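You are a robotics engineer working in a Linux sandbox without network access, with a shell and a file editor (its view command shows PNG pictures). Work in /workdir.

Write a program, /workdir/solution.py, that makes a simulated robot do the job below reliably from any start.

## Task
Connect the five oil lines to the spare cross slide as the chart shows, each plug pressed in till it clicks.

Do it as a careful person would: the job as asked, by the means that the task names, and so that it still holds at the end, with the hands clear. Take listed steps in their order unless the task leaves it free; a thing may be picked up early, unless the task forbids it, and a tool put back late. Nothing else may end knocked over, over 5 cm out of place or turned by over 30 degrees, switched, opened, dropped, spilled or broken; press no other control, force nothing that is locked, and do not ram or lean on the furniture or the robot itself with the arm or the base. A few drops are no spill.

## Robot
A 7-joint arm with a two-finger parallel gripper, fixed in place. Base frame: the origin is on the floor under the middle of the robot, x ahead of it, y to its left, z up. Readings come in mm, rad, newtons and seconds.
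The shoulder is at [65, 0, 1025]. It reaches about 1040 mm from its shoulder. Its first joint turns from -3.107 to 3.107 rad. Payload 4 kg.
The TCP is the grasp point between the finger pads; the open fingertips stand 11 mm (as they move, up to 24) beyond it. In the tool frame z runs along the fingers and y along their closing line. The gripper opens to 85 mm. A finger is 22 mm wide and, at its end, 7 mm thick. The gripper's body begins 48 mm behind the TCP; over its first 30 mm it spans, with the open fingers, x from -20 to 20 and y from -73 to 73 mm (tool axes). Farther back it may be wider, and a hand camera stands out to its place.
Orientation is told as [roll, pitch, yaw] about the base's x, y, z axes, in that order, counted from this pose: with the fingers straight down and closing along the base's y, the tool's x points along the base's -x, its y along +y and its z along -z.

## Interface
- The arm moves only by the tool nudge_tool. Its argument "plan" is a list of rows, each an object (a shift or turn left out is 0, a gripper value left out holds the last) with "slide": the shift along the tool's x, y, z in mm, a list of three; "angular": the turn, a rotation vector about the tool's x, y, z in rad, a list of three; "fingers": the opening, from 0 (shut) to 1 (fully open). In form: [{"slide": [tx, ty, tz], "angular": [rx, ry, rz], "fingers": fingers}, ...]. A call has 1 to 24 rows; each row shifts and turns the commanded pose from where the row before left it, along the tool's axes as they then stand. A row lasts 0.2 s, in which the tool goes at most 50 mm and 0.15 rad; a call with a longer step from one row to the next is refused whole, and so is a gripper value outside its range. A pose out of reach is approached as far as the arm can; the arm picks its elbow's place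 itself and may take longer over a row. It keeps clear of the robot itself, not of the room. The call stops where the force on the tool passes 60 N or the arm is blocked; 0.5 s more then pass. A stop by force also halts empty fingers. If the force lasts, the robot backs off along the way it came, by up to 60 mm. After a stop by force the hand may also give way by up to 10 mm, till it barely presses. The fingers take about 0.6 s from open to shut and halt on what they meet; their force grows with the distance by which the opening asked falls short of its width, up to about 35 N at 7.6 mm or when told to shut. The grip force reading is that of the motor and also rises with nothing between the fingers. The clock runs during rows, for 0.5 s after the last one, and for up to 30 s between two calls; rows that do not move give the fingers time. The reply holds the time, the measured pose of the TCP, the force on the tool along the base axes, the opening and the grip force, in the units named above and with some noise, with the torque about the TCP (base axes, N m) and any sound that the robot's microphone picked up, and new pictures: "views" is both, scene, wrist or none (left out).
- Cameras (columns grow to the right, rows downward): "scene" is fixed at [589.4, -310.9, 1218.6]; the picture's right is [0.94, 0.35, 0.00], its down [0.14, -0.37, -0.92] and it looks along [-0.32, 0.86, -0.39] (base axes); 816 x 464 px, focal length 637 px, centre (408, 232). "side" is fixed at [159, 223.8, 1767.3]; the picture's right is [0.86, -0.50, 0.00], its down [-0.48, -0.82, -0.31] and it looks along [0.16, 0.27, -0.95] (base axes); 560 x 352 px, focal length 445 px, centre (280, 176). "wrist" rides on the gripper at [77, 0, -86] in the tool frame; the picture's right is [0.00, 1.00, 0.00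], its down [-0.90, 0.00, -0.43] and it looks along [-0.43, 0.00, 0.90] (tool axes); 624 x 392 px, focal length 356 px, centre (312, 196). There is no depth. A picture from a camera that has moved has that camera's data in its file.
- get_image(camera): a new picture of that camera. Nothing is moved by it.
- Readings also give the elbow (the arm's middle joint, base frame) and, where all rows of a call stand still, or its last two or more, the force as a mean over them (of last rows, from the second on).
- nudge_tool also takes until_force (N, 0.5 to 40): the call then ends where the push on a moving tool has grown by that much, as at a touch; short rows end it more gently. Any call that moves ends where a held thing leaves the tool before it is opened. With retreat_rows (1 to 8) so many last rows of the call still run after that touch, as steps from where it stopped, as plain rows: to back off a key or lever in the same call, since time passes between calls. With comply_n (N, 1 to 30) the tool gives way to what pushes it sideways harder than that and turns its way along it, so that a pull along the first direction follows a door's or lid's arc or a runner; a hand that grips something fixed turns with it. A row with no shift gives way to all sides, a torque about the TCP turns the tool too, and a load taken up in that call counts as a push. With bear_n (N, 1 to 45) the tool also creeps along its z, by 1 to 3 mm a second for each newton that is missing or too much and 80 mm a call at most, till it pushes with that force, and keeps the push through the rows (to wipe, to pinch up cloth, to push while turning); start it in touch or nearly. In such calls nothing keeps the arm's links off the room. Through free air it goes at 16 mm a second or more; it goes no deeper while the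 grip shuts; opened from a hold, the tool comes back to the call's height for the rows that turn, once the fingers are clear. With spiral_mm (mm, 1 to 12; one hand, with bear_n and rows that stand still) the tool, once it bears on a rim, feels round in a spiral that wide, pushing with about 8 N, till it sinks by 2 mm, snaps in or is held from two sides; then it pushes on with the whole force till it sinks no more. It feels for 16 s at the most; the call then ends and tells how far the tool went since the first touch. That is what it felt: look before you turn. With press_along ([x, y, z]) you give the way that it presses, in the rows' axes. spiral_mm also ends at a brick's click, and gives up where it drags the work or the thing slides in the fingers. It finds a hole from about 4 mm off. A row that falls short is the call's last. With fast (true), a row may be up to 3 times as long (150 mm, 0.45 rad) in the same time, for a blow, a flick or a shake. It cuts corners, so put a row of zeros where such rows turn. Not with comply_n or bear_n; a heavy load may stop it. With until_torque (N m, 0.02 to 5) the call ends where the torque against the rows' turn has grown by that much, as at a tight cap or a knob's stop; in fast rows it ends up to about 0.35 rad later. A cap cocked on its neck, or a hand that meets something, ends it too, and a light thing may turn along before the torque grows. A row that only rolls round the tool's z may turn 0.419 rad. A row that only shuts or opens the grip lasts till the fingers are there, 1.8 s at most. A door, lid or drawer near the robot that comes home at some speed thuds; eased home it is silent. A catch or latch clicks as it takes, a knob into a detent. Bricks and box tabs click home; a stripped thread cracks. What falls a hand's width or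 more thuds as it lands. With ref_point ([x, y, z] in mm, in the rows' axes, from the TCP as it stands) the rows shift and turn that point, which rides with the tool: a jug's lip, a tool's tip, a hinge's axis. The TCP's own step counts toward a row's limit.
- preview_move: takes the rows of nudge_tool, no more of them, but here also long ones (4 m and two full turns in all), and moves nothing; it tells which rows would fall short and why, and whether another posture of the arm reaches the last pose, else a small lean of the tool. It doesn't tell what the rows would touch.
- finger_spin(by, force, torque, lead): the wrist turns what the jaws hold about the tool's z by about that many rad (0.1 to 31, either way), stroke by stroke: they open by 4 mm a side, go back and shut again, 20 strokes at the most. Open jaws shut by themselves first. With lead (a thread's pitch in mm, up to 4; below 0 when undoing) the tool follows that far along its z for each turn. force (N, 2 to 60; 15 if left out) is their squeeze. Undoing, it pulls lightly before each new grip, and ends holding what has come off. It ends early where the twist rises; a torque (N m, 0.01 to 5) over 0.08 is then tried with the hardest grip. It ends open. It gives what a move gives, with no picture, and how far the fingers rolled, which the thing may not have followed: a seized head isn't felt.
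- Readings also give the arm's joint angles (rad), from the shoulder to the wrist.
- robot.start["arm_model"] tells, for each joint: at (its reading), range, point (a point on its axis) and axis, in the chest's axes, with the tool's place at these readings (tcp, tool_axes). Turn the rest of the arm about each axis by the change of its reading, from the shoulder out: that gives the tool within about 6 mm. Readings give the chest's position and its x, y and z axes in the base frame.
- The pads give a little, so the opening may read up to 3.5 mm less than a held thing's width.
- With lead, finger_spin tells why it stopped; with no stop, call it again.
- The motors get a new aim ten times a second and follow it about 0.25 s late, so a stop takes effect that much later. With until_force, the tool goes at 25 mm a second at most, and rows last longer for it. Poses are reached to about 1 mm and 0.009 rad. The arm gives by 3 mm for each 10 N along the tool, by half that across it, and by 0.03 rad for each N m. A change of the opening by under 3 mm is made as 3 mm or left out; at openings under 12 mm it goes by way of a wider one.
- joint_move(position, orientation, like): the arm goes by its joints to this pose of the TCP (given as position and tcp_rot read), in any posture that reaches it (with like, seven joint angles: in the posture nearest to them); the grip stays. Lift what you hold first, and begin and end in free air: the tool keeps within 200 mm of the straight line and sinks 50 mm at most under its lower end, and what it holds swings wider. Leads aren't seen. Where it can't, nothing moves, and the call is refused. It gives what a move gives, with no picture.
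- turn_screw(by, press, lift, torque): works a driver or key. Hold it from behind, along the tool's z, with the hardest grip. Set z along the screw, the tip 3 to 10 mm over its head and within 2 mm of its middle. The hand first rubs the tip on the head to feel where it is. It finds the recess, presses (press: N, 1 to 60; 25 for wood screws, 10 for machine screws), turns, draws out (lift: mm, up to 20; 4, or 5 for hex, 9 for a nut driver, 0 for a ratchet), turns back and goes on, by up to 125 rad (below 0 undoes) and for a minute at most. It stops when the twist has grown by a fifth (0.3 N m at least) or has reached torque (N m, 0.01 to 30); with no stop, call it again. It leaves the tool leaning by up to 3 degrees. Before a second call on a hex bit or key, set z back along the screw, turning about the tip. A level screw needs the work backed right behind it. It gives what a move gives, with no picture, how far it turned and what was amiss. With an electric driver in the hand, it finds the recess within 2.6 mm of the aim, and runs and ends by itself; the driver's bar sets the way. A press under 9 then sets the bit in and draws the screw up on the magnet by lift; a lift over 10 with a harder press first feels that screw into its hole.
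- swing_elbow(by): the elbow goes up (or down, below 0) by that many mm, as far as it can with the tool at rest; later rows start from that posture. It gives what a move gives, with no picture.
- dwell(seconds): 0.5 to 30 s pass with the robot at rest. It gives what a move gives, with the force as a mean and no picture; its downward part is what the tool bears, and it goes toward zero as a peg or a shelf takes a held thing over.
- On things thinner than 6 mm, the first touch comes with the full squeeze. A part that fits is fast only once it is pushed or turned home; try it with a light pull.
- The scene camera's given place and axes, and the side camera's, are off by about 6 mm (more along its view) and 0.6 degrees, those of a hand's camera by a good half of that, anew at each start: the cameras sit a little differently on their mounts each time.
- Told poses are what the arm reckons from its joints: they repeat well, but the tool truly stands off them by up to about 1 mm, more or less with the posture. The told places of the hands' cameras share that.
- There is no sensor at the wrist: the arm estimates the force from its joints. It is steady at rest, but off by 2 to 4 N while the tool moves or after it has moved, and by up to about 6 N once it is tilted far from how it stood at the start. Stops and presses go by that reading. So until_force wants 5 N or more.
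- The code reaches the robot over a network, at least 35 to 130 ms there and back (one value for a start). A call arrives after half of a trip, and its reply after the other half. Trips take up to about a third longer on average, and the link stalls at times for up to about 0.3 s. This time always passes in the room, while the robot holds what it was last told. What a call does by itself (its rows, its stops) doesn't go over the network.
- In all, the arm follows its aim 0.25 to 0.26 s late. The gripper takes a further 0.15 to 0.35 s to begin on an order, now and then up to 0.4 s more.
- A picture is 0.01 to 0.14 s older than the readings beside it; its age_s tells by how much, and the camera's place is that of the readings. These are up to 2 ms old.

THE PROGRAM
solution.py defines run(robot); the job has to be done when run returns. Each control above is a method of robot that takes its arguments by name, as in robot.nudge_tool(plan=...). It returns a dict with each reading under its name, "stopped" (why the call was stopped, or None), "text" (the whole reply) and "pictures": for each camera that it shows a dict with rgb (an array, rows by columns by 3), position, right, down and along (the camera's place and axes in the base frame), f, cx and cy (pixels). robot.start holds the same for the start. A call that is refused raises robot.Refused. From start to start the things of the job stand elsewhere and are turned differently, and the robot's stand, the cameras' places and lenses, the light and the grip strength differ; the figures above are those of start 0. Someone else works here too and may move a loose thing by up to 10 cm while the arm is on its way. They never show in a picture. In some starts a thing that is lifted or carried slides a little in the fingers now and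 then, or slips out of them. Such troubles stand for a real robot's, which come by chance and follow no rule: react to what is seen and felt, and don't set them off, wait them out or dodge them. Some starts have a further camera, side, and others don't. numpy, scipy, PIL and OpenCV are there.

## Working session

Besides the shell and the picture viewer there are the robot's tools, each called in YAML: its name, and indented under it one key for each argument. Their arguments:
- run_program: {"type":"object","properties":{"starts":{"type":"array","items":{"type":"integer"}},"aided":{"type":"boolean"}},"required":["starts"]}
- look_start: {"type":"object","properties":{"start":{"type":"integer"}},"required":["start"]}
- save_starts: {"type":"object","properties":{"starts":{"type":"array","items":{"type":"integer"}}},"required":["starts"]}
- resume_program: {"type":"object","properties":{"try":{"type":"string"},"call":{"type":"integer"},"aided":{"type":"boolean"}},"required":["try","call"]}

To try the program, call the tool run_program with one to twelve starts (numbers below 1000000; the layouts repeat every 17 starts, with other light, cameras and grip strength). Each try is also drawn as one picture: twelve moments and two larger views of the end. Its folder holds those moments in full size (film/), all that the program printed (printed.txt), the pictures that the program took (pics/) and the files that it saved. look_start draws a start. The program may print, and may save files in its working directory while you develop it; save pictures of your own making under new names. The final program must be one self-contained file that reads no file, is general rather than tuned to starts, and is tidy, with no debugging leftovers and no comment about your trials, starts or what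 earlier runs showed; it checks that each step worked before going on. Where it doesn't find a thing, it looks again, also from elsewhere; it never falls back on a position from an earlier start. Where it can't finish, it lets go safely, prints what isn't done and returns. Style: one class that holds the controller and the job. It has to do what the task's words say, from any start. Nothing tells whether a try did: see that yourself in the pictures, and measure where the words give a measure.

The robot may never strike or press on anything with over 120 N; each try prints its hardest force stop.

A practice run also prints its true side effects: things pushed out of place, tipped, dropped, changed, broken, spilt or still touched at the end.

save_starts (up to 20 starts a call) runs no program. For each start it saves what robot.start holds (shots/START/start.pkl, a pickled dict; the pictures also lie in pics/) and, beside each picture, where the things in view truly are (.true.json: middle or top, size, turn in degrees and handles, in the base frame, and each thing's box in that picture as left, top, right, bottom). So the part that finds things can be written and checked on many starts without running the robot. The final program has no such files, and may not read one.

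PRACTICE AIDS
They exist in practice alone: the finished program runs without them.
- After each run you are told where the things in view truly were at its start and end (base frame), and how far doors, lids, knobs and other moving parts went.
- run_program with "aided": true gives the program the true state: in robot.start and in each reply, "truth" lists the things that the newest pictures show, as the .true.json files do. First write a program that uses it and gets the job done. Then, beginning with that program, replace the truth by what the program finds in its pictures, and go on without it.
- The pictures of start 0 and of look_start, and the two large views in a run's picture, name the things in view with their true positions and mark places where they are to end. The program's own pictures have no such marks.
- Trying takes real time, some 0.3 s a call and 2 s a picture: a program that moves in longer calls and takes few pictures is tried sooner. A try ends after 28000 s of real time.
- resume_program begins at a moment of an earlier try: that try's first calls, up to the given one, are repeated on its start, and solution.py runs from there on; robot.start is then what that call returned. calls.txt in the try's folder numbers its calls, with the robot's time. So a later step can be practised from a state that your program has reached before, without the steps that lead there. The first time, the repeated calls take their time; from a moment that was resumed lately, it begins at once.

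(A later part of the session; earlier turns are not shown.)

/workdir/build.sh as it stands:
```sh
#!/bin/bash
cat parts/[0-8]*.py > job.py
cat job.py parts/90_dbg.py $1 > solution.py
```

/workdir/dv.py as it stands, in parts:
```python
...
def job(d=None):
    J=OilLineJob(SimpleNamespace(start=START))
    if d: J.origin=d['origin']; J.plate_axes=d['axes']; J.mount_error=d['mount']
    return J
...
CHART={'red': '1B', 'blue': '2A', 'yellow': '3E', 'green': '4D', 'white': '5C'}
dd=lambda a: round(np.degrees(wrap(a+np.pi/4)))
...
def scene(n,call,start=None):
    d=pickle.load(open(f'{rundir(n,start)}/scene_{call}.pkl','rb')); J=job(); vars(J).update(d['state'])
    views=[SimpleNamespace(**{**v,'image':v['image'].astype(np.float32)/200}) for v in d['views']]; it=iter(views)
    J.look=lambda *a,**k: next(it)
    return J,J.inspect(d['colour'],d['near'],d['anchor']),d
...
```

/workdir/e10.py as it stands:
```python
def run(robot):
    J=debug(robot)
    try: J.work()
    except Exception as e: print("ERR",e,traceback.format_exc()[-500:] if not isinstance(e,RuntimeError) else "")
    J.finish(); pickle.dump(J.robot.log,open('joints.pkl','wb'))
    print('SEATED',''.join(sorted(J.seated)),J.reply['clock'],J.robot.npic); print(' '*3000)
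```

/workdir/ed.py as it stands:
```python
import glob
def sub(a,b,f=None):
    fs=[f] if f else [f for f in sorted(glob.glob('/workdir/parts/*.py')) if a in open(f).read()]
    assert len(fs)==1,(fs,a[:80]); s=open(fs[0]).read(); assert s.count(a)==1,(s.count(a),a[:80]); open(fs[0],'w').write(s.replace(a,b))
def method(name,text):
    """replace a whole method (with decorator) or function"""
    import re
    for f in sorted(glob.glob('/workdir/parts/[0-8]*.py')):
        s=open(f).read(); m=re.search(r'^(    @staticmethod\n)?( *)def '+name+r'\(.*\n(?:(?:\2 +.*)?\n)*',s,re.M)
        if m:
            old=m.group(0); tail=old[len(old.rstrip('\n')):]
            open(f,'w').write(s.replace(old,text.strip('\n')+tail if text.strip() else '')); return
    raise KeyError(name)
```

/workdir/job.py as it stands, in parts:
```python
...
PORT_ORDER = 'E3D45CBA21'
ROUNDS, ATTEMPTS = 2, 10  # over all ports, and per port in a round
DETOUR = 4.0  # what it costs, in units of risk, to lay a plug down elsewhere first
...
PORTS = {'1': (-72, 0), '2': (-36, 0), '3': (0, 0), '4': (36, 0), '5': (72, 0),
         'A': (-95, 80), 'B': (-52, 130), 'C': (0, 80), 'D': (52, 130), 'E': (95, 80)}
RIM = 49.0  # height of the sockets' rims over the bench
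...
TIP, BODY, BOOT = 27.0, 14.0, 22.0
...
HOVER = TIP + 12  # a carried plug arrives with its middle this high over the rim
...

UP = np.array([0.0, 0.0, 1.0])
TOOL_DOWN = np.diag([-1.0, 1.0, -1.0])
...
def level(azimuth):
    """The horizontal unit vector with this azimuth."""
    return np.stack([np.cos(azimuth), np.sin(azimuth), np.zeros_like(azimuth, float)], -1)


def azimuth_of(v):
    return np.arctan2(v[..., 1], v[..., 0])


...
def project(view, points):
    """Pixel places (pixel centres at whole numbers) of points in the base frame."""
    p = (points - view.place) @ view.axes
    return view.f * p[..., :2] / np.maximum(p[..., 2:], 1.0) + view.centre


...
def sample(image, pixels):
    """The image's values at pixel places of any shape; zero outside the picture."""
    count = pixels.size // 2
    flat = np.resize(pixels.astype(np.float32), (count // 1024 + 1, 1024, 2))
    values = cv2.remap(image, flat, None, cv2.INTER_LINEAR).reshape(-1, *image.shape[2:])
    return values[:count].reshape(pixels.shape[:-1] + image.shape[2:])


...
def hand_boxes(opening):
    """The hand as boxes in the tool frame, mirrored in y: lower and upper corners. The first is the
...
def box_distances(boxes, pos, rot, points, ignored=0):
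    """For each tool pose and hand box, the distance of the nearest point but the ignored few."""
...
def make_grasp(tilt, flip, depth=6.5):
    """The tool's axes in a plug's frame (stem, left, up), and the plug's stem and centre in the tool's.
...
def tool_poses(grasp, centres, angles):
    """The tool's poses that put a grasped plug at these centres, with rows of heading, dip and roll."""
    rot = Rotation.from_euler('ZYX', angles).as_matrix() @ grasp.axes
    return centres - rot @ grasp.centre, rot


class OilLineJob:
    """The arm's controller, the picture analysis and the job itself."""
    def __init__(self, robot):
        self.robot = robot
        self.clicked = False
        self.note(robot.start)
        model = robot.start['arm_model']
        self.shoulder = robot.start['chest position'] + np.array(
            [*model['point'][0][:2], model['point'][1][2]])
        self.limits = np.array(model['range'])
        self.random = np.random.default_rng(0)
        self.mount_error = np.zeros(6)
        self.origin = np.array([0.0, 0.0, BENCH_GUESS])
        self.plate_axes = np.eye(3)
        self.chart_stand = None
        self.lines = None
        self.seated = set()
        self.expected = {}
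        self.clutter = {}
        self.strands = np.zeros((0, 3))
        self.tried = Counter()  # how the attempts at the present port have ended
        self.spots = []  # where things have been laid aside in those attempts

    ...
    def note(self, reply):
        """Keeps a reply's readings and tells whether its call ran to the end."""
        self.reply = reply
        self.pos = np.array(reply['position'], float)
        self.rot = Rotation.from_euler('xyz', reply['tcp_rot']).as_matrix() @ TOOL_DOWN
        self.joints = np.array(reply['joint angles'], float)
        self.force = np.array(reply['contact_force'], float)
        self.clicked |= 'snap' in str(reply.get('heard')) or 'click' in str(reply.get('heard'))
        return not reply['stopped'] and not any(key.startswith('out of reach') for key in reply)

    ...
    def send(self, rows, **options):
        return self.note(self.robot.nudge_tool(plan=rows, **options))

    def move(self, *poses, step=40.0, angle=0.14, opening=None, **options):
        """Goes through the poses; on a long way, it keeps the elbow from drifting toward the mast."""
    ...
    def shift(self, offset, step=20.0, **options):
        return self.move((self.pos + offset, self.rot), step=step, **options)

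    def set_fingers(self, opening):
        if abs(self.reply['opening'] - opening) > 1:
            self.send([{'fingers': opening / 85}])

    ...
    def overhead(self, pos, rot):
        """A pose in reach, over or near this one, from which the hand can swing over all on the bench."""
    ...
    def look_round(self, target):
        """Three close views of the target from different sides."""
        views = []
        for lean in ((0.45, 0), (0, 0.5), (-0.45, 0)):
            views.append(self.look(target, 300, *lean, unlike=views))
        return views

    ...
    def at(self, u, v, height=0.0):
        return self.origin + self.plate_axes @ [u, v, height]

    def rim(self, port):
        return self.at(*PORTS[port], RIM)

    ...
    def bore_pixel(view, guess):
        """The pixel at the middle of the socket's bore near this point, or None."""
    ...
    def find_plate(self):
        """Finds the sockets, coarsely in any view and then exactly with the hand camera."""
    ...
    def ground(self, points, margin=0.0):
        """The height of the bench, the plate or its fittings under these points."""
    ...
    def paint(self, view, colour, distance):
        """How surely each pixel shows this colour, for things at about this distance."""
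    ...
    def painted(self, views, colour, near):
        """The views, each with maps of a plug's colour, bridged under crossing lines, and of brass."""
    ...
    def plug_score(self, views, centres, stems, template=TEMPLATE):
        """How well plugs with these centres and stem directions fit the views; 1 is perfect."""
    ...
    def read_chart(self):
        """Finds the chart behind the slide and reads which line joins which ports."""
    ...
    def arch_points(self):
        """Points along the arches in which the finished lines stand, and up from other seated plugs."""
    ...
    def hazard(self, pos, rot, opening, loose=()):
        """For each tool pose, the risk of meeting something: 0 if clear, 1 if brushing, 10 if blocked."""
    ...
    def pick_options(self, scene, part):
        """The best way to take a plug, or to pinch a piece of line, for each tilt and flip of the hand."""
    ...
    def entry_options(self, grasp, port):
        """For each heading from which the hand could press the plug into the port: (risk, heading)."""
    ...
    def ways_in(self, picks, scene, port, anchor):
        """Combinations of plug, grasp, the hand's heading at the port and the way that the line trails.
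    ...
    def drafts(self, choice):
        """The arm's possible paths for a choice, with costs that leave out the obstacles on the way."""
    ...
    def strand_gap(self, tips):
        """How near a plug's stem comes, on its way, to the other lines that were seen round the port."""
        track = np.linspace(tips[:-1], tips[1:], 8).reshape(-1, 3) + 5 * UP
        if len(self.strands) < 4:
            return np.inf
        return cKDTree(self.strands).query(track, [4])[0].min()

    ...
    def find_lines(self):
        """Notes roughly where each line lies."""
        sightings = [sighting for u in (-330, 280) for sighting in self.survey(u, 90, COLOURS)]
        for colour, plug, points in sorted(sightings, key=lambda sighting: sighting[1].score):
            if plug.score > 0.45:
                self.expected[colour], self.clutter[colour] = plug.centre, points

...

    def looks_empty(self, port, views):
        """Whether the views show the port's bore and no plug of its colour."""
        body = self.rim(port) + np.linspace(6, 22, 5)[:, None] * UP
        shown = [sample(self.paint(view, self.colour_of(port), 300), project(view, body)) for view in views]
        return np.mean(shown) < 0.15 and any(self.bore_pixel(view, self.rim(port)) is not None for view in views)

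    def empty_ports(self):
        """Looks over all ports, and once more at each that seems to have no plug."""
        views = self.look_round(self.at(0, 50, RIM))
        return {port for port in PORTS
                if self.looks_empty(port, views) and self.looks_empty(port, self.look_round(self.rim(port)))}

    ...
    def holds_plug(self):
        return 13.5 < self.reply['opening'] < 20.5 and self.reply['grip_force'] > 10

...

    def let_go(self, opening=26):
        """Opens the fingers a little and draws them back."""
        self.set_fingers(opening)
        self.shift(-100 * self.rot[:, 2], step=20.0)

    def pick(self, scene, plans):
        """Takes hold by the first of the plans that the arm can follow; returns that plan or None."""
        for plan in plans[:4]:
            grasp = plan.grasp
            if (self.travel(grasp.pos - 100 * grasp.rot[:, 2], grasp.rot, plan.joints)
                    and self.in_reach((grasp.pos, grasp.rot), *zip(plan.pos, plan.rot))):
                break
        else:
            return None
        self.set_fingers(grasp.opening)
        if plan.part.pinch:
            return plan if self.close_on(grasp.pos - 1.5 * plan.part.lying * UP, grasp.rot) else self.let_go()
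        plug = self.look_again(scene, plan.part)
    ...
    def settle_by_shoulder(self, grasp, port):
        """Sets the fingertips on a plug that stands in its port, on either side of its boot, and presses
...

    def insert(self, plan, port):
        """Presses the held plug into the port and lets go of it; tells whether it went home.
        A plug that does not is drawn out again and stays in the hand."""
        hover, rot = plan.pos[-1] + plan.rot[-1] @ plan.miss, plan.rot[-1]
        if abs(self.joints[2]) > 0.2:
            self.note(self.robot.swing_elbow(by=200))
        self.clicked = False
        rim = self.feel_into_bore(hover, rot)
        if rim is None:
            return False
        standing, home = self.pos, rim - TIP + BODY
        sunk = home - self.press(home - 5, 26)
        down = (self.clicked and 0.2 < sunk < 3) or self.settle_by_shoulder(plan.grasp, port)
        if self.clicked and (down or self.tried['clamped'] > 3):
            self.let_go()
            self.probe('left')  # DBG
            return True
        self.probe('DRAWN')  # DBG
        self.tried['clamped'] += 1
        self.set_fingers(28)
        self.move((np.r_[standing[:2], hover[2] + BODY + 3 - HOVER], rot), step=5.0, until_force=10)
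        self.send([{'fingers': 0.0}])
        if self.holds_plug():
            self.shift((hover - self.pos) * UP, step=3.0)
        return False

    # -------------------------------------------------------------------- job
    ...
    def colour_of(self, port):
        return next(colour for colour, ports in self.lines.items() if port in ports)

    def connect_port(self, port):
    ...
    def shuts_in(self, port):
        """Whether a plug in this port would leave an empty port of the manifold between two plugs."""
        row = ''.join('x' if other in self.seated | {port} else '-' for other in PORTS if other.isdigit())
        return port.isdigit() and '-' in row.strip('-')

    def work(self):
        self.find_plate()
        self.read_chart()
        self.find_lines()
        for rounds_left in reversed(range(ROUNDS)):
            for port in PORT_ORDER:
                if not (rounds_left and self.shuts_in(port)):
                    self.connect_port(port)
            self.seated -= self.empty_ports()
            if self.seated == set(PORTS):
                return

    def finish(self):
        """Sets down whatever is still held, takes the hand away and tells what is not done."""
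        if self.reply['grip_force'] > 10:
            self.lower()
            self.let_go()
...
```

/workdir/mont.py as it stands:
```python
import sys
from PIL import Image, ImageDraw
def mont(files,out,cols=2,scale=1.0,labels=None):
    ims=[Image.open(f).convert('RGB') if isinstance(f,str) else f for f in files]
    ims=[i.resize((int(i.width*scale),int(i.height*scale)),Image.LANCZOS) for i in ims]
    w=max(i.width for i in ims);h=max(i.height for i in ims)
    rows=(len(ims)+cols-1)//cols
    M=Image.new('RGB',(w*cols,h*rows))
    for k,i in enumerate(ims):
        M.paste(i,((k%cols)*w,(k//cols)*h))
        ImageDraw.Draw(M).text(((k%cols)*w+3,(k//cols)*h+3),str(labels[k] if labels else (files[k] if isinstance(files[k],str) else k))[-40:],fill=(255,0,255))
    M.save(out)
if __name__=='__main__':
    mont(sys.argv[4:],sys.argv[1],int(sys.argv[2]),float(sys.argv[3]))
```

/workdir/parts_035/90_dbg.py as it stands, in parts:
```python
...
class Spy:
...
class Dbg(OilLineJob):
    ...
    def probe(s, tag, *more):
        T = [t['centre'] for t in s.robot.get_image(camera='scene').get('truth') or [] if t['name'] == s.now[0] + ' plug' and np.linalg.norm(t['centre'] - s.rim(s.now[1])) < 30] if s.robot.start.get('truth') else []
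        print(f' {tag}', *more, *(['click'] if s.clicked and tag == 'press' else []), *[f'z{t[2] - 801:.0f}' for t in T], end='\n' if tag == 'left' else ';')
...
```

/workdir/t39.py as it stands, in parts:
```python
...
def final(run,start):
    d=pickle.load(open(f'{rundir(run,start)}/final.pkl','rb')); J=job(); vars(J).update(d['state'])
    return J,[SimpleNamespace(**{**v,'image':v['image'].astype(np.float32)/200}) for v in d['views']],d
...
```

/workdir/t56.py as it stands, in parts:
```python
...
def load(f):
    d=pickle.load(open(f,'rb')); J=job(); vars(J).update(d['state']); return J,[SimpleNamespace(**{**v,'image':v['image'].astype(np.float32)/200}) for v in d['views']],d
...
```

View /workdir/tmp/a1.png

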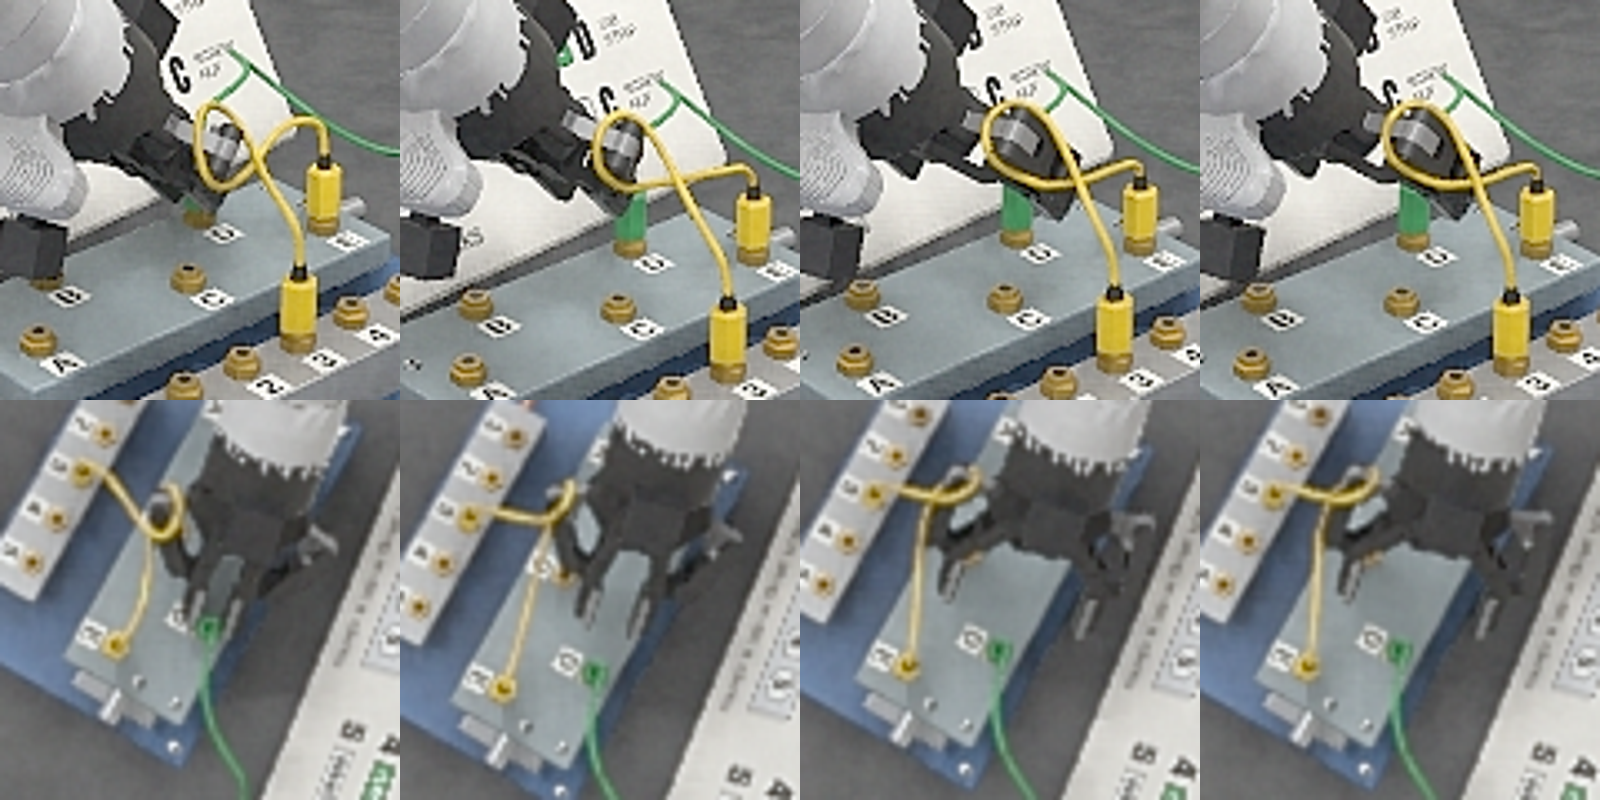

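```bash
cd /workdir && cat > tmp/e.py <<'EOF'
from ed import *
method('let_go','''    def let_go(self, opening=26):
        """Opens the fingers a little and takes the hand up and away, without pulling on anything.
        If a line hangs on its knuckles or its camera, it goes back and slips out to another side."""
        self.set_fingers(min(max(opening, self.reply['opening'] + 7), 85))
        rot, slack = self.rot, self.pos + 35 * UP
        ways = [[self.pos - 100 * rot[:, 2]]] + [
            [slack, slack + 80 * level(azimuth_of(rot[:, 1]) + side)] for side in np.radians(SIDES)]
        for i, way in enumerate(ways):
            if i and self.hazard(way[-1][None], rot[None], opening)[0] >= 10:
                continue
            if i:
                self.move((slack, rot), step=25.0, until_force=12)
            if (self.move(*[(pos, rot) for pos in way[i > 0:]], self.overhead(way[-1], rot), step=25.0, until_force=7)
                    or self.pos[2] > self.origin[2] + 265 or not self.reply['stopped']):
                return
            print('   HOOKED', i, (self.pos - slack).round(), self.force)  # DBG
''')
sub("UP = np.array([0.0, 0.0, 1.0])","SIDES = (0, 180, 90, 270, 45, 135, 225, 315)\nUP = np.array([0.0, 0.0, 1.0])")
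EOF
PYTHONPATH=. python tmp/e.py; cat > e20.py <<'EOF'
def resumed(robot, path):
    np.set_printoptions(suppress=True, precision=1, linewidth=170)
    J = OilLineJob.__new__(Dbg); J.robot = Spy(robot); J.clicked = False; J.note(robot.start); J.random = np.random.default_rng(0)
    vars(J).update(pickle.load(open(path, 'rb'))); return J
def run(robot):
    J = resumed(robot, '/workdir/runs/035_start150/state_159.pkl' if robot.start['clock'] < 500 else '/workdir/runs/035_start144/state_701.pkl'); print(J.pos, J.rot)
    J.let_go(); print(J.pos, J.force); robot.get_image(camera='scene')
EOF
./build.sh e20.py
```

```text
(no output)
```

resume_program:
  try: "035_start150"
  call: 234

```text
start 150: the program ran to its end; ended at 370 s after 6 calls; force stops 0; side effects: none; picture: runs/039_start150/film.png
truly, at the start (base frame, mm): red oil line middle [649.0, 199.0, 743.0]; red plug middle [711.0, 273.0, 748.0], turned -52.0 degrees; red plug middle [736.0, 241.0, 748.0], turned -52.0 degrees; blue oil line middle [184.0, 511.0, 743.0]; blue plug middle [240.0, 590.0, 748.0], turned -47.0 degrees; blue plug middle [267.0, 561.0, 748.0], turned -47.0 degrees; yellow oil line middle [528.0, 299.0, 743.0]; yellow plug middle [612.0, 350.0, 748.0], turned -76.0 degrees; yellow plug middle [622.0, 312.0, 748.0], turned -76.0 degrees; green oil line middle [208.0, 756.0, 743.0]; green plug middle [207.0, 854.0, 748.0], turned -12.0 degrees; green plug middle [246.0, 843.0, 748.0], turned -9.0 degrees; white oil line middle [228.0, 672.0, 743.0]; white plug middle [281.0, 754.0, 748.0], turned -43.0 degrees; white plug middle [304.0, 728.0, 748.0], turned -43.0 degrees
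truly, at the end (base frame, mm): red oil line middle [649.0, 199.0, 743.0]; red plug middle [711.0, 273.0, 748.0], turned -51.0 degrees; red plug middle [736.0, 241.0, 748.0], turned -52.0 degrees; blue oil line middle [184.0, 511.0, 743.0]; blue plug middle [240.0, 590.0, 748.0], turned -47.0 degrees; blue plug middle [267.0, 561.0, 748.0], turned -47.0 degrees; yellow oil line middle [451.0, 443.0, 868.0]; yellow plug middle [399.0, 427.0, 801.0], turned -90.0 degrees; yellow plug middle [522.0, 417.0, 801.0], turned 135.0 degrees; green oil line middle [618.0, 446.0, 789.0]; green plug middle [690.0, 328.0, 748.0], turned -136.0 degrees; green plug middle [528.0, 483.0, 801.0], turned 90.0 degrees; white oil line middle [228.0, 672.0, 743.0]; white plug middle [281.0, 754.0, 748.0], turned -43.0 degrees; white plug middle [304.0, 728.0, 748.0], turned -43.0 degrees; oil line chart middle [626.0, 643.0, 873.0], turned -40.0 degrees
[511.6 491.4 816.3] [[-0.6  0.5  0.6]
 [ 0.3  0.9 -0.4]
 [-0.7 -0.  -0.7]]
   ! 2 nudge_tool  stopped in row 3: the force on the tool changed by as much as was aske  [486.1, 505.3, 845.2] [1.4, -3.1, -3.2] 
   HOOKED 0 [-26.  14.  -4.] [ 1.4 -3.1 -3.2]
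[ 510.3  469.8 1101.3] [ 1.4 -1.  -1.2]
```

resume_program:
  try: "035_start144"
  call: 816

```text
start 144: the program ran to its end; ended at 1171 s after 3 calls; force stops 0; side effects: none; picture: runs/040_start144/film.png
truly, at the start (base frame, mm): red oil line middle [531.0, 28.0, 743.0]; red plug middle [567.0, 118.0, 748.0], turned -34.0 degrees; red plug middle [600.0, 96.0, 748.0], turned -34.0 degrees; blue oil line middle [203.0, 492.0, 743.0]; blue plug middle [260.0, 570.0, 748.0], turned -48.0 degrees; blue plug middle [287.0, 540.0, 748.0], turned -48.0 degrees; yellow oil line middle [398.0, 169.0, 743.0]; yellow plug middle [489.0, 199.0, 748.0], turned -83.0 degrees; yellow plug middle [494.0, 160.0, 748.0], turned -83.0 degrees; green oil line middle [3.0, 605.0, 743.0]; green plug middle [38.0, 695.0, 748.0], turned -33.0 degrees; green plug middle [72.0, 673.0, 748.0], turned -33.0 degrees; white oil line middle [209.0, 637.0, 743.0]; white plug middle [237.0, 730.0, 748.0], turned -28.0 degrees; white plug middle [272.0, 711.0, 748.0], turned -28.0 degrees
truly, at the end (base frame, mm): red oil line middle [312.0, 551.0, 786.0]; red plug middle [383.0, 485.0, 801.0], turned -59.0 degrees; red plug middle [178.0, 603.0, 748.0], turned 69.0 degrees; blue oil line middle [186.0, 595.0, 756.0]; blue plug middle [145.0, 709.0, 749.0], turned -53.0 degrees; blue plug middle [304.0, 566.0, 748.0], turned -91.0 degrees; yellow oil line middle [385.0, 374.0, 822.0]; yellow plug middle [452.0, 346.0, 801.0], turned -105.0 degrees; yellow plug middle [328.0, 356.0, 801.0], turned 105.0 degrees; green oil line middle [404.0, 345.0, 837.0]; green plug middle [457.0, 412.0, 801.0], turned 57.0 degrees; green plug middle [354.0,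 331.0, 801.0], turned 167.0 degrees; white oil line middle [352.0, 368.0, 855.0]; white plug middle [379.0, 305.0, 801.0], turned -80.0 degrees; white plug middle [385.0, 413.0, 805.0], turned -61.0 degrees; oil line chart middle [546.0, 603.0, 873.0], turned -26.0 degrees
[321.3 464.6 813.1] [[ 0.2 -1.  -0.1]
 [-0.8 -0.3  0.5]
 [-0.6 -0.  -0.8]]
[ 336.4  409.5 1063.2] [ 1.4 -1.7  1.1]
```

```bash
cd /workdir && ./build.sh e10.py && cat > t70.py <<'EOF'
from dv import *
out=[]
for f in sorted(glob.glob('runs/03[2-5]_start*/final.pkl')):
    d=pickle.load(open(f,'rb')); J=job(); vars(J).update(d['state'])
    views=[SimpleNamespace(**{**v,'image':v['image'].astype(np.float32)/200}) for v in d['views']]
    line=f.split('/')[1]
    for c,ps in CHART.items():
        V=J.painted(views,c,J.at(0,50,RIM))
        for p in ps:
            T=[t['centre'][2]-801 for t in d['truth'] if t['name']==c+' plug' and np.linalg.norm((t['centre']-J.rim(p))[:2])<5]
            hs=np.arange(-6,12,.5); C=J.rim(p)+(12+hs[:,None])*UP
            s=J.plug_score(V,C,np.tile(-UP,(len(hs),1)))
            body=J.rim(p)+np.linspace(6,22,5)[:,None]*UP
            shown=np.mean([sample(J.paint(v,c,300),project(v,body)) for v in views])
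            line+=f' {p}:{hs[s.argmax()]:.1f}({s.max()*10:.0f})'+('' if T and abs(T[0])<1 else f'[T{T} shown {shown:.2f} bore {[J.bore_pixel(v,J.rim(p)) is not None for v in views]}]')
    print(line)
EOF
python t70.py
```

```text
032_start102 1:-3.5(5) B:-5.0(5) 2:-5.5(4) A:-3.0(5) 3:-6.0(2)[T[] shown 0.00 bore [True, True, False]] E:-3.5(6) 4:-4.0(4) D:-3.0(5) 5:-2.5(2) C:-1.0(4)
032_start104 1:-3.5(5) B:-5.5(5) 2:-2.0(4) A:-3.5(4) 3:-4.5(4) E:-4.0(6) 4:-4.0(4) D:-2.0(6) 5:-1.5(3) C:-5.0(4)
032_start105 1:-4.0(4) B:-4.0(6) 2:-5.5(4) A:-3.0(5) 3:-4.0(5) E:-3.5(6) 4:-4.5(4) D:-2.0(5) 5:-2.5(3) C:-6.0(3)
032_start106 1:-3.0(3) B:-2.5(5) 2:-2.0(5) A:-1.0(4) 3:-5.0(5) E:-4.0(6) 4:-3.5(1)[T[] shown 0.00 bore [True, True, True]] D:-1.0(6) 5:-1.5(4) C:-2.5(5)
032_start108 1:-2.0(3) B:-5.5(6) 2:-1.5(4) A:-5.0(4) 3:-5.0(4) E:-2.5(6) 4:9.0(3) D:-3.5(6) 5:-2.5(3) C:-5.0(3)
032_start111 1:-4.0(5) B:-6.0(6) 2:-5.5(5)[T[2.0] shown 0.84 bore [False, False, False]] A:-4.5(5) 3:-6.0(4) E:-4.0(5) 4:-6.0(2) D:-2.0(6) 5:-3.0(3) C:-6.0(3)
032_start112 1:-3.5(5) B:-5.0(5) 2:-2.0(5) A:-4.0(5) 3:-5.5(5) E:-3.0(5) 4:-5.0(4) D:-4.5(4) 5:7.0(3) C:-4.0(5)
032_start117 1:-4.0(5) B:-4.5(5) 2:-2.5(5) A:-1.0(4) 3:-4.0(5) E:-4.0(6) 4:-5.0(4) D:-4.5(5) 5:-4.0(3) C:-3.0(4)
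033_start100 1:-3.0(5) B:-3.0(5) 2:-1.0(3) A:-0.5(4) 3:-4.5(6) E:-2.5(6) 4:-3.5(4) D:-2.5(5) 5:-1.5(4) C:-2.5(4)
033_start102 1:-5.0(4) B:-6.0(5) 2:1.5(4)[T[2.0] shown 0.87 bore [False, False, True]] A:-3.5(4) 3:-4.5(6) E:-3.5(6) 4:-2.5(4) D:-5.0(5) 5:-3.0(2) C:-4.0(3)
033_start105 1:-6.0(0)[T[] shown 0.00 bore [True, True, True]] B:-4.0(5) 2:-3.0(5) A:-2.0(5) 3:-4.0(5) E:-4.0(4) 4:-3.0(5) D:-2.0(6) 5:-2.0(4) C:-4.5(5)
033_start106 1:-2.5(5) B:-4.5(5) 2:-3.0(4) A:-0.5(4) 3:-4.5(5) E:-3.0(5) 4:-3.0(5) D:-1.5(5) 5:-1.0(4) C:-2.5(5)
033_start108 1:-4.0(4) B:-5.5(5) 2:-5.5(3) A:-6.0(5) 3:-6.0(2) E:-4.0(4) 4:-4.5(2) D:-4.0(6) 5:8.0(2) C:-6.0(4)
033_start111 1:-3.5(4) B:-5.0(5) 2:-5.5(-0)[T[] shown 0.00 bore [True, True, True]] A:-5.0(5) 3:-3.5(5) E:-3.5(6) 4:-4.0(4) D:-2.5(6) 5:1.0(3)[T[3.0] shown 0.89 bore [False, False, False]] C:-6.0(4)
033_start82 1:5.0(4) B:-5.5(6) 2:-2.5(4) A:-3.0(5) 3:-6.0(4) E:-3.0(6) 4:-2.5(3) D:-4.0(5) 5:0.0(3) C:-3.0(5)
033_start94 1:-2.0(4) B:-4.0(5) 2:-1.5(4) A:-3.0(4) 3:-3.0(4) E:-2.0(5) 4:-4.0(4) D:-2.0(6) 5:-1.5(3) C:-1.5(5)
034_start120 1:-1.5(5) B:-5.5(6) 2:-1.5(4) A:-0.5(4) 3:-3.5(6)[T[1.0] shown 0.82 bore [False, True, False]] E:-4.5(6) 4:-3.5(5) D:-2.0(6) 5:-1.5(4) C:-6.0(4)
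034_start121 1:-0.5(4) B:-4.5(5) 2:-2.0(5) A:-4.5(5) 3:-5.0(4) E:-4.0(5) 4:-4.0(3) D:-3.5(6) 5:-2.0(3) C:-2.0(4)[T[1.0] shown 0.57 bore [False, False, True]]
034_start124 1:-3.5(5) B:-5.0(5) 2:-2.5(4) A:-5.5(4) 3:-4.5(5) E:-5.0(5) 4:-0.5(4) D:-3.0(5) 5:-2.5(3) C:-6.0(4)
034_start126 1:-4.5(5) B:-4.0(5) 2:-6.0(4) A:-3.5(4) 3:-4.0(6) E:-4.5(6) 4:-4.0(4) D:-4.0(5) 5:-4.0(2) C:-6.0(4)
034_start127 1:-5.0(5) B:-4.0(5) 2:-6.0(3)[T[3.0] shown 0.44 bore [False, False, False]] A:-3.0(4) 3:-3.5(6) E:-3.5(5) 4:-6.0(3) D:-4.5(5) 5:-1.5(2) C:-3.5(4)
034_start129 1:-4.0(4) B:-5.0(6) 2:-2.5(4) A:-2.5(4) 3:-4.5(5) E:-3.5(4) 4:-3.0(3) D:-4.0(6) 5:0.5(1) C:-6.0(4)
034_start130 1:-2.5(5) B:-3.5(5) 2:-2.5(4) A:-4.5(5) 3:-6.0(5) E:-4.0(5) 4:-3.0(3) D:-1.5(5) 5:-1.0(4) C:-1.5(5)
034_start131 1:-0.5(5) B:-5.0(6) 2:-2.5(4) A:-3.5(4) 3:-5.0(6) E:-3.0(6) 4:-5.5(4) D:-4.0(5) 5:-3.0(2) C:-2.0(4)
034_start132 1:-4.0(5) B:-3.0(5) 2:-1.5(4) A:-3.0(4) 3:-4.0(6) E:-4.5(5) 4:-4.0(5) D:-2.5(4) 5:-1.5(3) C:-2.5(4)
034_start135 1:-1.5(5) B:-4.5(5) 2:-2.5(4) A:-0.5(5) 3:-2.0(4) E:-3.0(4) 4:-3.5(4) D:-4.0(5) 5:-1.0(2) C:-6.0(3)
035_start136 1:-6.0(1)[T[] shown 0.00 bore [True, True, True]] B:-5.0(6) 2:-3.0(5) A:-3.5(5) 3:-6.0(7) E:-4.5(5) 4:-4.5(4) D:-2.5(5) 5:-1.5(3) C:-2.0(5)
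035_start137 1:-1.5(4) B:-6.0(5) 2:-4.5(5) A:-4.0(4) 3:-5.5(4) E:-3.5(6) 4:-3.0(3) D:-4.0(6) 5:-1.0(2) C:-6.0(3)
035_start138 1:-2.5(4) B:-4.5(5) 2:-2.5(4) A:-5.5(4) 3:-5.0(5) E:-4.0(5) 4:-5.0(3) D:-3.5(6) 5:-3.5(4) C:-2.0(4)
035_start140 1:-3.5(5) B:-5.5(6) 2:-2.5(4) A:-5.0(3) 3:-6.0(5) E:-4.0(6) 4:-2.5(4) D:-3.5(6) 5:-2.5(3) C:-3.0(3)
035_start142 1:-3.5(4) B:-3.0(6) 2:-1.0(3) A:-3.5(4) 3:-3.0(4) E:-3.0(5) 4:-4.5(4) D:-4.0(5) 5:-2.5(3) C:-1.5(4)
035_start144 1:-5.0(5) B:-3.5(5) 2:-3.5(4) A:-1.0(5) 3:-4.5(6) E:-2.0(5) 4:11.5(4) D:-4.0(5) 5:0.5(1)[T[] shown 0.27 bore [False, True, False]] C:-6.0(4)
035_start145 1:-2.5(5) B:-3.0(6) 2:-4.5(4) A:-5.0(4) 3:-3.5(5)[T[1.0] shown 0.80 bore [False, False, False]] E:-4.0(5) 4:-3.0(3) D:-2.0(6) 5:-2.0(3) C:-2.5(4)
035_start146 1:-3.0(4) B:-4.0(4) 2:-3.0(4) A:-2.5(3) 3:-4.0(5) E:-3.0(6) 4:-4.5(3) D:-3.5(6) 5:1.5(3) C:-3.0(4)
035_start147 1:-4.0(4) B:-4.0(5) 2:-3.5(4) A:-0.5(5) 3:-4.0(4) E:-3.0(6) 4:-5.5(3) D:-3.0(6) 5:-1.5(3) C:-1.5(5)
035_start148 1:-6.0(5) B:-5.5(6) 2:-4.0(4) A:-3.0(4) 3:-5.5(6) E:-3.5(5) 4:-6.0(4) D:-2.0(6) 5:-3.0(4) C:-3.5(4)
035_start150 1:-4.0(4) B:-4.0(5) 2:-4.0(3) A:-3.5(5) 3:-5.5(1)[T[] shown 0.04 bore [True, True, True]] E:-3.5(5) 4:-6.0(3) D:-2.5(6) 5:-0.5(3) C:-5.0(4)
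035_start151 1:-2.5(5) B:-3.5(5) 2:-2.5(3) A:-2.0(4) 3:-3.5(5) E:-3.0(5) 4:-2.5(5) D:-1.5(6) 5:-2.0(3) C:-0.5(3)
```

```bash
cd /workdir && cat > t71.py <<'EOF'
from dv import *
R=[]
for f in sorted(glob.glob('runs/03[2-5]_start*/final.pkl'))+sorted(glob.glob('runs/03[45]_start*/sock_*.pkl'))[::3]:
    d=pickle.load(open(f,'rb')); J=job(); vars(J).update(d['state'])
    views=[SimpleNamespace(**{**v,'image':v['image'].astype(np.float32)/200}) for v in d['views']]
    for c,ps in CHART.items():
        if 'sock' in f and d['port'] not in ps and c!='white': continue
        P=[J.paint(v,c,300) for v in views]
        for p in ps:
            if 'sock' in f and np.linalg.norm(J.rim(p)-J.rim(d['port']))>80: continue
            T=[t['centre'][2]-801 for t in d['truth'] if t['name']==c+' plug' and np.linalg.norm((t['centre']-J.rim(p))[:2])<5]
            body=J.rim(p)+np.linspace(6,22,5)[:,None]*UP
            sh=[sample(q,project(v,body)).mean() for q,v in zip(P,views)]
            R.append((bool(T) or (p in J.seated and 'sock' in f),c=='white',np.mean(sh),sum(J.bore_pixel(v,J.rim(p)) is not None for v in views),f[5:]+' '+p))
for seated in (0,1):
  for w in (0,1):
    r=[x for x in R if x[0]==seated and x[1]==w]; s=np.array([x[2] for x in r])
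    print('seated' if seated else 'empty','white' if w else 'col',len(r),np.percentile(s,[0,2,10,50,90,98,100]),Counter(x[3] for x in r))
    for x in sorted(r,key=lambda x:x[2]*(1 if seated else -1))[:7]: print('     ',round(float(x[2]),2),x[3],x[4])
EOF
python t71.py
```

```text
empty col 81 [0.   0.   0.   0.   0.   0.03 0.15] Counter({3: 71, 2: 9, 0: 1})
      0.15 3 035_start145/sock_871.pkl 1
      0.04 3 035_start150/final.pkl 3
      0.02 3 035_start150/sock_1416.pkl 3
      0.02 3 035_start150/sock_1510.pkl 3
      0.02 3 035_start150/sock_1319.pkl 3
      0.0 2 032_start102/final.pkl 3
      0.0 3 035_start150/sock_1180.pkl E
empty white 37 [0.   0.   0.01 0.16 0.43 0.48 0.53] Counter({3: 27, 2: 8, 1: 2})
      0.53 3 035_start140/sock_490.pkl 5
      0.46 1 035_start150/sock_242.pkl 5
      0.45 3 034_start135/sock_463.pkl 5
      0.44 2 034_start132/sock_331.pkl 5
      0.43 3 034_start135/sock_530.pkl 5
      0.42 3 035_start136/sock_357.pkl 5
      0.41 3 034_start124/sock_373.pkl 5
seated col 300 [0.   0.41 0.57 0.8  0.98 1.   1.  ] Counter({0: 168, 1: 113, 2: 17, 3: 2})
      0.0 1 032_start111/final.pkl 4
      0.29 1 034_start121/final.pkl 4
      0.3 1 035_start138/final.pkl A
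      0.33 2 035_start142/final.pkl A
      0.34 1 033_start102/final.pkl A
      0.36 2 033_start100/final.pkl 2
      0.41 3 035_start146/final.pkl A
seated white 96 [0.28 0.37 0.45 0.63 0.78 0.86 0.89] Counter({0: 81, 1: 15})
      0.28 0 034_start120/final.pkl C
      0.34 1 034_start121/final.pkl 5
      0.37 0 035_start137/final.pkl 5
      0.37 1 035_start147/final.pkl 5
      0.39 0 034_start129/final.pkl 5
      0.41 0 032_start105/final.pkl C
      0.43 0 032_start111/final.pkl 5
```

```bash
cd /workdir && python - <<'EOF'
import pickle
L=pickle.load(open('runs/035_start136/joints.pkl','rb'))
for e in L:
    if 655<=e[0]<=694: print(e[0],e[1],e[2],e[4],[round(x,2) for x in e[5]],e[6][:50],e[7][-4:])
EOF
```

```text
655 nudge_tool 1 [430.3, 579.2, 822.6] [-0.01, -0.61, 2.35]  ['connect_plug', 'insert', 'press', 'send']
656 nudge_tool 1 [430.6, 579.6, 822.1] [0.01, -0.61, 2.35]  ['connect_plug', 'insert', 'press', 'send']
657 nudge_tool 1 [430.5, 579.5, 821.5] [-0.01, -0.61, 2.35]  ['connect_plug', 'insert', 'press', 'send']
658 nudge_tool 1 [430.7, 579.6, 821.4] [0.0, -0.61, 2.35]  ['connect_plug', 'insert', 'press', 'send']
659 nudge_tool 1 [430.8, 579.6, 821.2] [0.0, -0.61, 2.35]  ['connect_plug', 'insert', 'press', 'send']
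660 nudge_tool 1 [430.6, 579.9, 820.9] [0.0, -0.62, 2.35]  ['connect_plug', 'insert', 'press', 'send']
661 nudge_tool 1 [430.3, 579.9, 820.6] [-0.0, -0.61, 2.35]  ['connect_plug', 'insert', 'press', 'send']
662 nudge_tool 1 [430.2, 579.9, 820.4] [-0.01, -0.61, 2.35]  ['connect_plug', 'insert', 'press', 'send']
663 nudge_tool 1 [430.4, 580.1, 817.9] [0.0, -0.61, 2.35]  ['connect_plug', 'insert', 'press', 'send']
664 nudge_tool 1 [430.3, 579.9, 816.5] [0.0, -0.61, 2.35]  ['connect_plug', 'insert', 'press', 'send']
665 nudge_tool 1 [430.1, 580.0, 814.7] [0.0, -0.61, 2.35]  ['connect_plug', 'insert', 'press', 'send']
666 nudge_tool 1 [430.0, 579.8, 808.9] [0.0, -0.61, 2.34]  ['connect_plug', 'insert', 'press', 'send']
668 nudge_tool 3 [430.0, 579.6, 808.8] [-0.0, -0.61, 2.34]  ['connect_plug', 'insert', 'press', 'send']
670 nudge_tool 1 [429.9, 579.9, 809.0] [0.0, -0.6, 2.34]  ['insert', 'settle_by_shoulder', 'set_fingers', 'send']
671 nudge_tool 6 [429.8, 579.2, 853.5] [0.0, -0.6, 2.34]  ['settle_by_shoulder', 'shift', 'move', 'send']
672 nudge_tool 2 [421.5, 587.9, 853.5] [0.0, -0.6, 2.34]  ['settle_by_shoulder', 'shift', 'move', 'send']
673 nudge_tool 1 [421.4, 587.8, 853.4] [0.0, -0.6, 2.34]  ['insert', 'settle_by_shoulder', 'set_fingers', 'send']
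674 nudge_tool 1 [421.3, 587.2, 851.0] [0.0, -0.6, 2.34]  ['settle_by_shoulder', 'touch', 'press', 'send']
675 nudge_tool 1 [421.4, 587.6, 850.1] [0.0, -0.6, 2.34]  ['settle_by_shoulder', 'touch', 'press', 'send']
676 nudge_tool 1 [421.4, 587.4, 847.8] [0.0, -0.6, 2.34]  ['settle_by_shoulder', 'touch', 'press', 'send']
677 nudge_tool 1 [421.2, 587.3, 845.6] [0.0, -0.6, 2.34]  ['settle_by_shoulder', 'touch', 'press', 'send']
678 nudge_tool 1 [421.4, 587.3, 843.6] [0.0, -0.6, 2.34]  ['settle_by_shoulder', 'touch', 'press', 'send']
679 nudge_tool 1 [421.5, 587.4, 842.7] [0.0, -0.6, 2.34]  ['settle_by_shoulder', 'touch', 'press', 'send']
680 nudge_tool 1 [421.6, 587.4, 842.7] [-0.0, -0.6, 2.34]  ['settle_by_shoulder', 'touch', 'press', 'send']
681 nudge_tool 1 [422.0, 587.6, 842.6] [0.0, -0.6, 2.34]  ['settle_by_shoulder', 'touch', 'press', 'send']
682 nudge_tool 3 [422.0, 587.5, 842.7] [0.01, -0.6, 2.34]  ['settle_by_shoulder', 'touch', 'press', 'send']
684 nudge_tool 1 [422.0, 587.4, 842.6] [0.01, -0.6, 2.34]  ['connect_plug', 'insert', 'set_fingers', 'send']
685 nudge_tool 6 [430.2, 579.3, 819.6] [-0.0, -0.61, 2.36]  ['connect_plug', 'insert', 'move', 'send']
686 nudge_tool 1 [430.1, 579.3, 820.0] [-0.0, -0.61, 2.36]  ['connect_plug', 'connect_plug', 'insert', 'send']
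687 nudge_tool 8 [429.9, 578.7, 821.0] [0.01, -0.6, 2.34]  ['insert', 'shift', 'move', 'send']
688 nudge_tool 16 [412.4, 596.3, 842.5] [-0.14, -0.43, 2.45] stopped in row 8: the arm was blocked; the command ['connect_plug', 'put_back', 'move', 'send']
689 nudge_tool 16 [411.3, 595.9, 842.7] [-0.14, -0.42, 2.46] stopped in row 3: the force on the tool changed by ['put_back', 'lay_down', 'move', 'send']
690 nudge_tool 5 [412.9, 599.1, 842.0] [-0.16, -0.42, 2.46] stopped in row 4: the force on the tool changed by ['lower', 'shift', 'move', 'send']
691 nudge_tool 1 [412.2, 598.6, 840.2] [-0.16, -0.42, 2.46]  ['lay_down', 'let_go', 'set_fingers', 'send']
692 nudge_tool 5 [433.6, 561.1, 930.7] [-0.16, -0.42, 2.46]  ['let_go', 'shift', 'move', 'send']
693 nudge_tool 4 [433.9, 560.7, 1041.1] [-0.16, -0.41, 2.46]  ['travel', 'rise', 'move', 'send']
694 joint_move 0 [469.2, 523.5, 1065.8] [-0.47, 0.41, -2.31]  ['look_round', 'look', 'travel', 'swing_to']
```

```bash
cd /workdir && cat > tmp/e.py <<'EOF'
from ed import *
sub('''        down = (self.clicked and 0.2 < sunk < 3) or self.settle_by_shoulder(plan.grasp, port)
        if self.clicked and (down or self.tried['clamped'] > 3):
            self.let_go()
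            self.probe('left')  # DBG
            return True
        self.probe('DRAWN')  # DBG
        self.tried['clamped'] += 1
        self.set_fingers(28)
        self.move((np.r_[standing[:2], hover[2] + BODY + 3 - HOVER], rot), step=5.0, until_force=10)
        self.send([{'fingers': 0.0}])
        if self.holds_plug():
            self.shift((hover - self.pos) * UP, step=3.0)
        return False
''','''        down = (self.clicked and 0.2 < sunk < 3) or self.settle_by_shoulder(plan.grasp, port)
        if not self.clicked or not (down or self.tried['clamped'] > 3):
            self.probe('DRAWN')  # DBG
            self.tried['clamped'] += 1
            if self.draw_out(np.r_[standing[:2], hover[2]], rot) or not self.clicked:
                return False
        self.let_go()
        self.probe('left')  # DBG
        return True
''')
sub('''    def insert(self, plan, port):''','''    def draw_out(self, hover, rot):
        """Grips the plug in the port anew and lifts it; tells whether it came out."""
        self.set_fingers(28)
        self.move((hover + (BODY + 3 - HOVER) * UP, rot), step=5.0, until_force=10)
        self.send([{'fingers': 0.0}])
        if self.holds_plug():
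            self.shift((hover - self.pos) * UP, step=3.0)
        return self.holds_plug() and self.pos[2] > hover[2] - 10

    def insert(self, plan, port):''')
method('looks_empty','''    def looks_empty(self, port, views, least):
        """Whether at least so many of the views show the port's bore, and they show no plug of its colour.
        A white plug cannot be told from the pale blocks, so there the bore alone counts."""
        colour, body = self.colour_of(port), self.rim(port) + np.linspace(6, 22, 5)[:, None] * UP
        shown = np.mean([sample(self.paint(view, colour, 300), project(view, body)) for view in views])
        bores = sum(self.bore_pixel(view, self.rim(port)) is not None for view in views)
        return bores >= least and (shown < 0.2 or colour == 'white')
''')
sub("if self.looks_empty(port, views) and self.looks_empty(port, self.look_round(self.rim(port)))}","if self.looks_empty(port, views, 1) and self.looks_empty(port, self.look_round(self.rim(port)), 2)}")
sub("return {port for port in PORTS\n","return {port for port in self.seated\n")
method('work','''    def work(self):
        self.find_plate()
        self.read_chart()
        self.find_lines()
        failures = Counter()
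        for _ in range(2 * len(PORTS)):
            waiting = [port for port in PORT_ORDER if port not in self.seated and failures[port] < ROUNDS]
            if not waiting:
                return
            port = min(waiting, key=lambda port: failures[port] + 1.5 * self.shuts_in(port))
            self.connect_port(port)
            failures[port] += port not in self.seated
            if self.popped or waiting == [port]:
                self.popped = False
                self.seated -= self.empty_ports()
''')
sub("        self.clicked = False\n        self.note(robot.start)","        self.clicked = self.popped = False\n        self.note(robot.start)")
sub("""        self.clicked |= 'snap' in str(reply.get('heard')) or 'click' in str(reply.get('heard'))
""","""        heard = str(reply.get('heard'))
        self.clicked |= 'snap' in heard or 'click' in heard
        self.popped |= 'pop' in heard
""")
sub("ROUNDS, ATTEMPTS = 2, 10  # over all ports, and per port in a round","ROUNDS, ATTEMPTS = 2, 10  # per port, and per round")
EOF
PYTHONPATH=. python tmp/e.py; ./build.sh e10.py; cat t22.py; cat > t72.py <<'EOF'
from dv import *
for call in (1264,1396):
    J,sc,d=scene(35,call,150)
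    for tilt in (35,45,55,65,75):
        for flip in (1,-1):
            e=J.entry_options(make_grasp(np.radians(tilt),flip,6.3),'3')
            if call==1264: print(tilt,flip,[(round(float(r),1),dd(h)) for r,h in sorted(e)[:6]])
    picks=[p for plug in sc.plugs for p in J.pick_options(sc,plug)]
    ch=sorted(J.ways_in(picks,sc,'3','E'),key=lambda c:c.cost)
    print([(round(c.cost,1),round(np.degrees(c.grasp.tilt)),c.grasp.flip,dd(c.heading)) for c in ch[:8]])
    dr=sorted([x for c in ch[:60] for x in J.drafts(c)],key=lambda x:x.cost)
    for x in dr[:5]:
        tips=x.tips[1:-1]
        print(round(x.cost,1),round(np.degrees(x.grasp.tilt)),dd(x.heading),0.7*J.hazard(x.pos[1:-1],x.rot[1:-1],19).max(),np.linalg.norm(tips[:, None] - J.arch_points(), axis=2).min(),(tips[:, 2] < J.ground(tips, 12) + 6).any(),J.strand_gap(x.tips))
EOF
python t72.py
```

```text
from dv import *
def show(J,pl,n=3):
    for q in pl[:n]: print(f'   cost {q.cost:.1f} risk {q.grasp.risk:.1f} {q.port} tilt {np.degrees(q.grasp.tilt):.0f}/{q.grasp.flip} head {dd(getattr(q,"heading",-np.pi/4))} trail {dd(getattr(q,"direction",-np.pi/4))} spin {np.degrees(q.spin):.0f} top {q.pos[:, 2].max() - J.origin[2]:.0f}',*([q.part.slack,q.part.lying,J.local(q.part.centre).round(),J.local(q.spot).round()] if not q.port else []))
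if __name__=='__main__':
  for a in sys.argv[1:]:
    run,st,call,port=a.split(':'); J,sc,d=scene(int(run),int(call),int(st)); t=time.time(); pl=J.plans(sc,port,d['anchor']); print(a,round(time.time()-t,1),'s'); show(J,pl)
35 1 [(3.1, 0), (4.0, 180)]
35 -1 [(3.1, 0), (4.0, 180)]
45 1 [(3.2, 0), (4.3, 180)]
45 -1 [(3.2, 0), (4.3, 180)]
55 1 []
55 -1 []
65 1 []
65 -1 []
75 1 []
75 -1 []
[(np.float64(5.8), 45, 1, 180), (np.float64(6.0), 45, 1, 0), (np.float64(9.5), 35, 1, 180), (np.float64(10.0), 35, 1, 0)]
6.5 45 0 9.953415069580076 8.320854288242488 False 11.792524793316124
6.5 45 0 9.953415069580076 18.83941992405589 False 12.264309944946172
6.5 45 0 9.953415069580076 17.33708978758608 False 13.304759526964016
6.5 45 0 2.185659293317458 13.89244398944979 False 2.5123409117466995
6.5 45 0 2.185659293317458 13.89244398944979 False 2.5123409117466995
[(np.float64(10.2), 45, 1, 180), (np.float64(10.4), 45, 1, 0)]
11.0 45 0 2.185659293317458 13.89244398944979 False 3.565358761009298
11.0 45 0 2.185659293317458 13.89244398944979 False 3.565358761009298
11.0 45 0 2.185659293317458 13.89244398944979 False 3.565358761009298
11.0 45 0 2.185659293317458 13.89244398944979 False 3.565358761009298
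11.0 45 0 2.185659293317458 13.89244398944979 False 3.565358761009298
```

```bash
cd /workdir && cat > t73.py <<'EOF'
from dv import *
import re
rows=[]
for dname in sorted(glob.glob('runs/03[345]_start*')):
    txt=open(dname+'/printed.txt').read()
    for m in re.finditer(r'# (\d+) t=\d+ (\w+)->(\w)\n((?:(?!# \d+ t=).*\n)*)',txt):
        n,c,p,body=m.groups()
        k=re.search(r'pick ok #\d cost ([\d.]+) risk [\d.]+ tilt (\d+)/(-?1) head (-?\d+)',body)
        if not k or 'left' not in body: continue
        J=job(); vars(J).update(pickle.load(open(f'{dname}/state_{n}.pkl','rb')))
        g=make_grasp(np.radians(int(k[2])),int(k[3]),6.3); h=np.radians(int(k[4]))-np.pi/4
        pos,rot=tool_poses(g,J.rim(p)+BODY*UP,[h,np.pi/2,0])
        near=box_distances(hand_boxes(24),pos[None],rot[None],J.arch_points())[0]
        rows.append((near[6],dname[5:],p,k[2],k[3],k[4],k[1],'POP' if 'pop' in body or 'blocked' in body else ''))
print(len(rows))
for r in sorted(rows)[:45]: print(round(r[0]),*r[1:])
EOF
python t73.py
```

```text
312
-11 035_start144 A 35 1 -30 7.8 POP
-11 033_start102 B 35 1 0 10.7 
-11 035_start136 B 35 1 0 7.8 
11 035_start145 B 45 1 15 6.3 
12 035_start144 B 55 1 15 8.5 
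12 034_start126 B 55 1 15 7.9 
12 033_start94 B 55 1 15 7.3 
12 033_start111 B 35 1 15 6.9 
22 034_start127 A 35 1 45 9.8 
25 035_start148 A 55 1 -60 7.4 
26 033_start102 A 55 1 -60 5.8 
26 035_start136 A 45 1 -60 5.2 
26 034_start132 A 35 1 -60 5.9 
31 033_start100 A 45 -1 -30 6.2 
31 034_start127 A 45 -1 -30 11.6 
31 034_start126 A 45 -1 -30 5.8 
31 035_start151 A 45 -1 -30 5.8 
31 035_start145 A 45 -1 -30 5.6 
33 035_start140 A 65 -1 -60 9.3 
36 033_start108 5 45 -1 0 6.4 
36 034_start124 5 45 -1 0 8.0 
36 033_start102 5 45 -1 0 7.0 
38 034_start124 B 45 1 30 5.9 
38 034_start127 B 35 1 30 8.2 
42 035_start136 B 35 -1 0 9.1 
45 035_start140 5 45 -1 -75 5.6 
45 033_start106 5 45 -1 -75 6.8 
45 034_start129 5 45 -1 -75 6.4 
45 035_start146 5 45 -1 -75 6.1 
46 033_start105 A 45 -1 -45 6.4 
46 035_start137 A 45 -1 -45 4.8 
46 034_start120 A 45 -1 -45 5.3 
49 034_start120 2 45 1 165 3.9 
50 035_start150 5 45 -1 -60 5.9 
50 034_start127 5 45 -1 -30 6.4 
50 034_start132 5 45 -1 -30 5.5 
52 035_start136 5 45 -1 -45 8.0 
54 034_start131 A 55 1 -75 6.8 
55 034_start129 A 45 1 -75 4.2 
55 033_start105 B 45 -1 -105 7.6 
55 033_start111 B 45 -1 -105 5.7 
55 034_start131 B 45 -1 -105 6.9 
55 035_start142 A 45 1 -75 4.5 
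55 033_start100 B 45 -1 -105 6.8 
55 035_start151 B 45 -1 -105 6.1 
```

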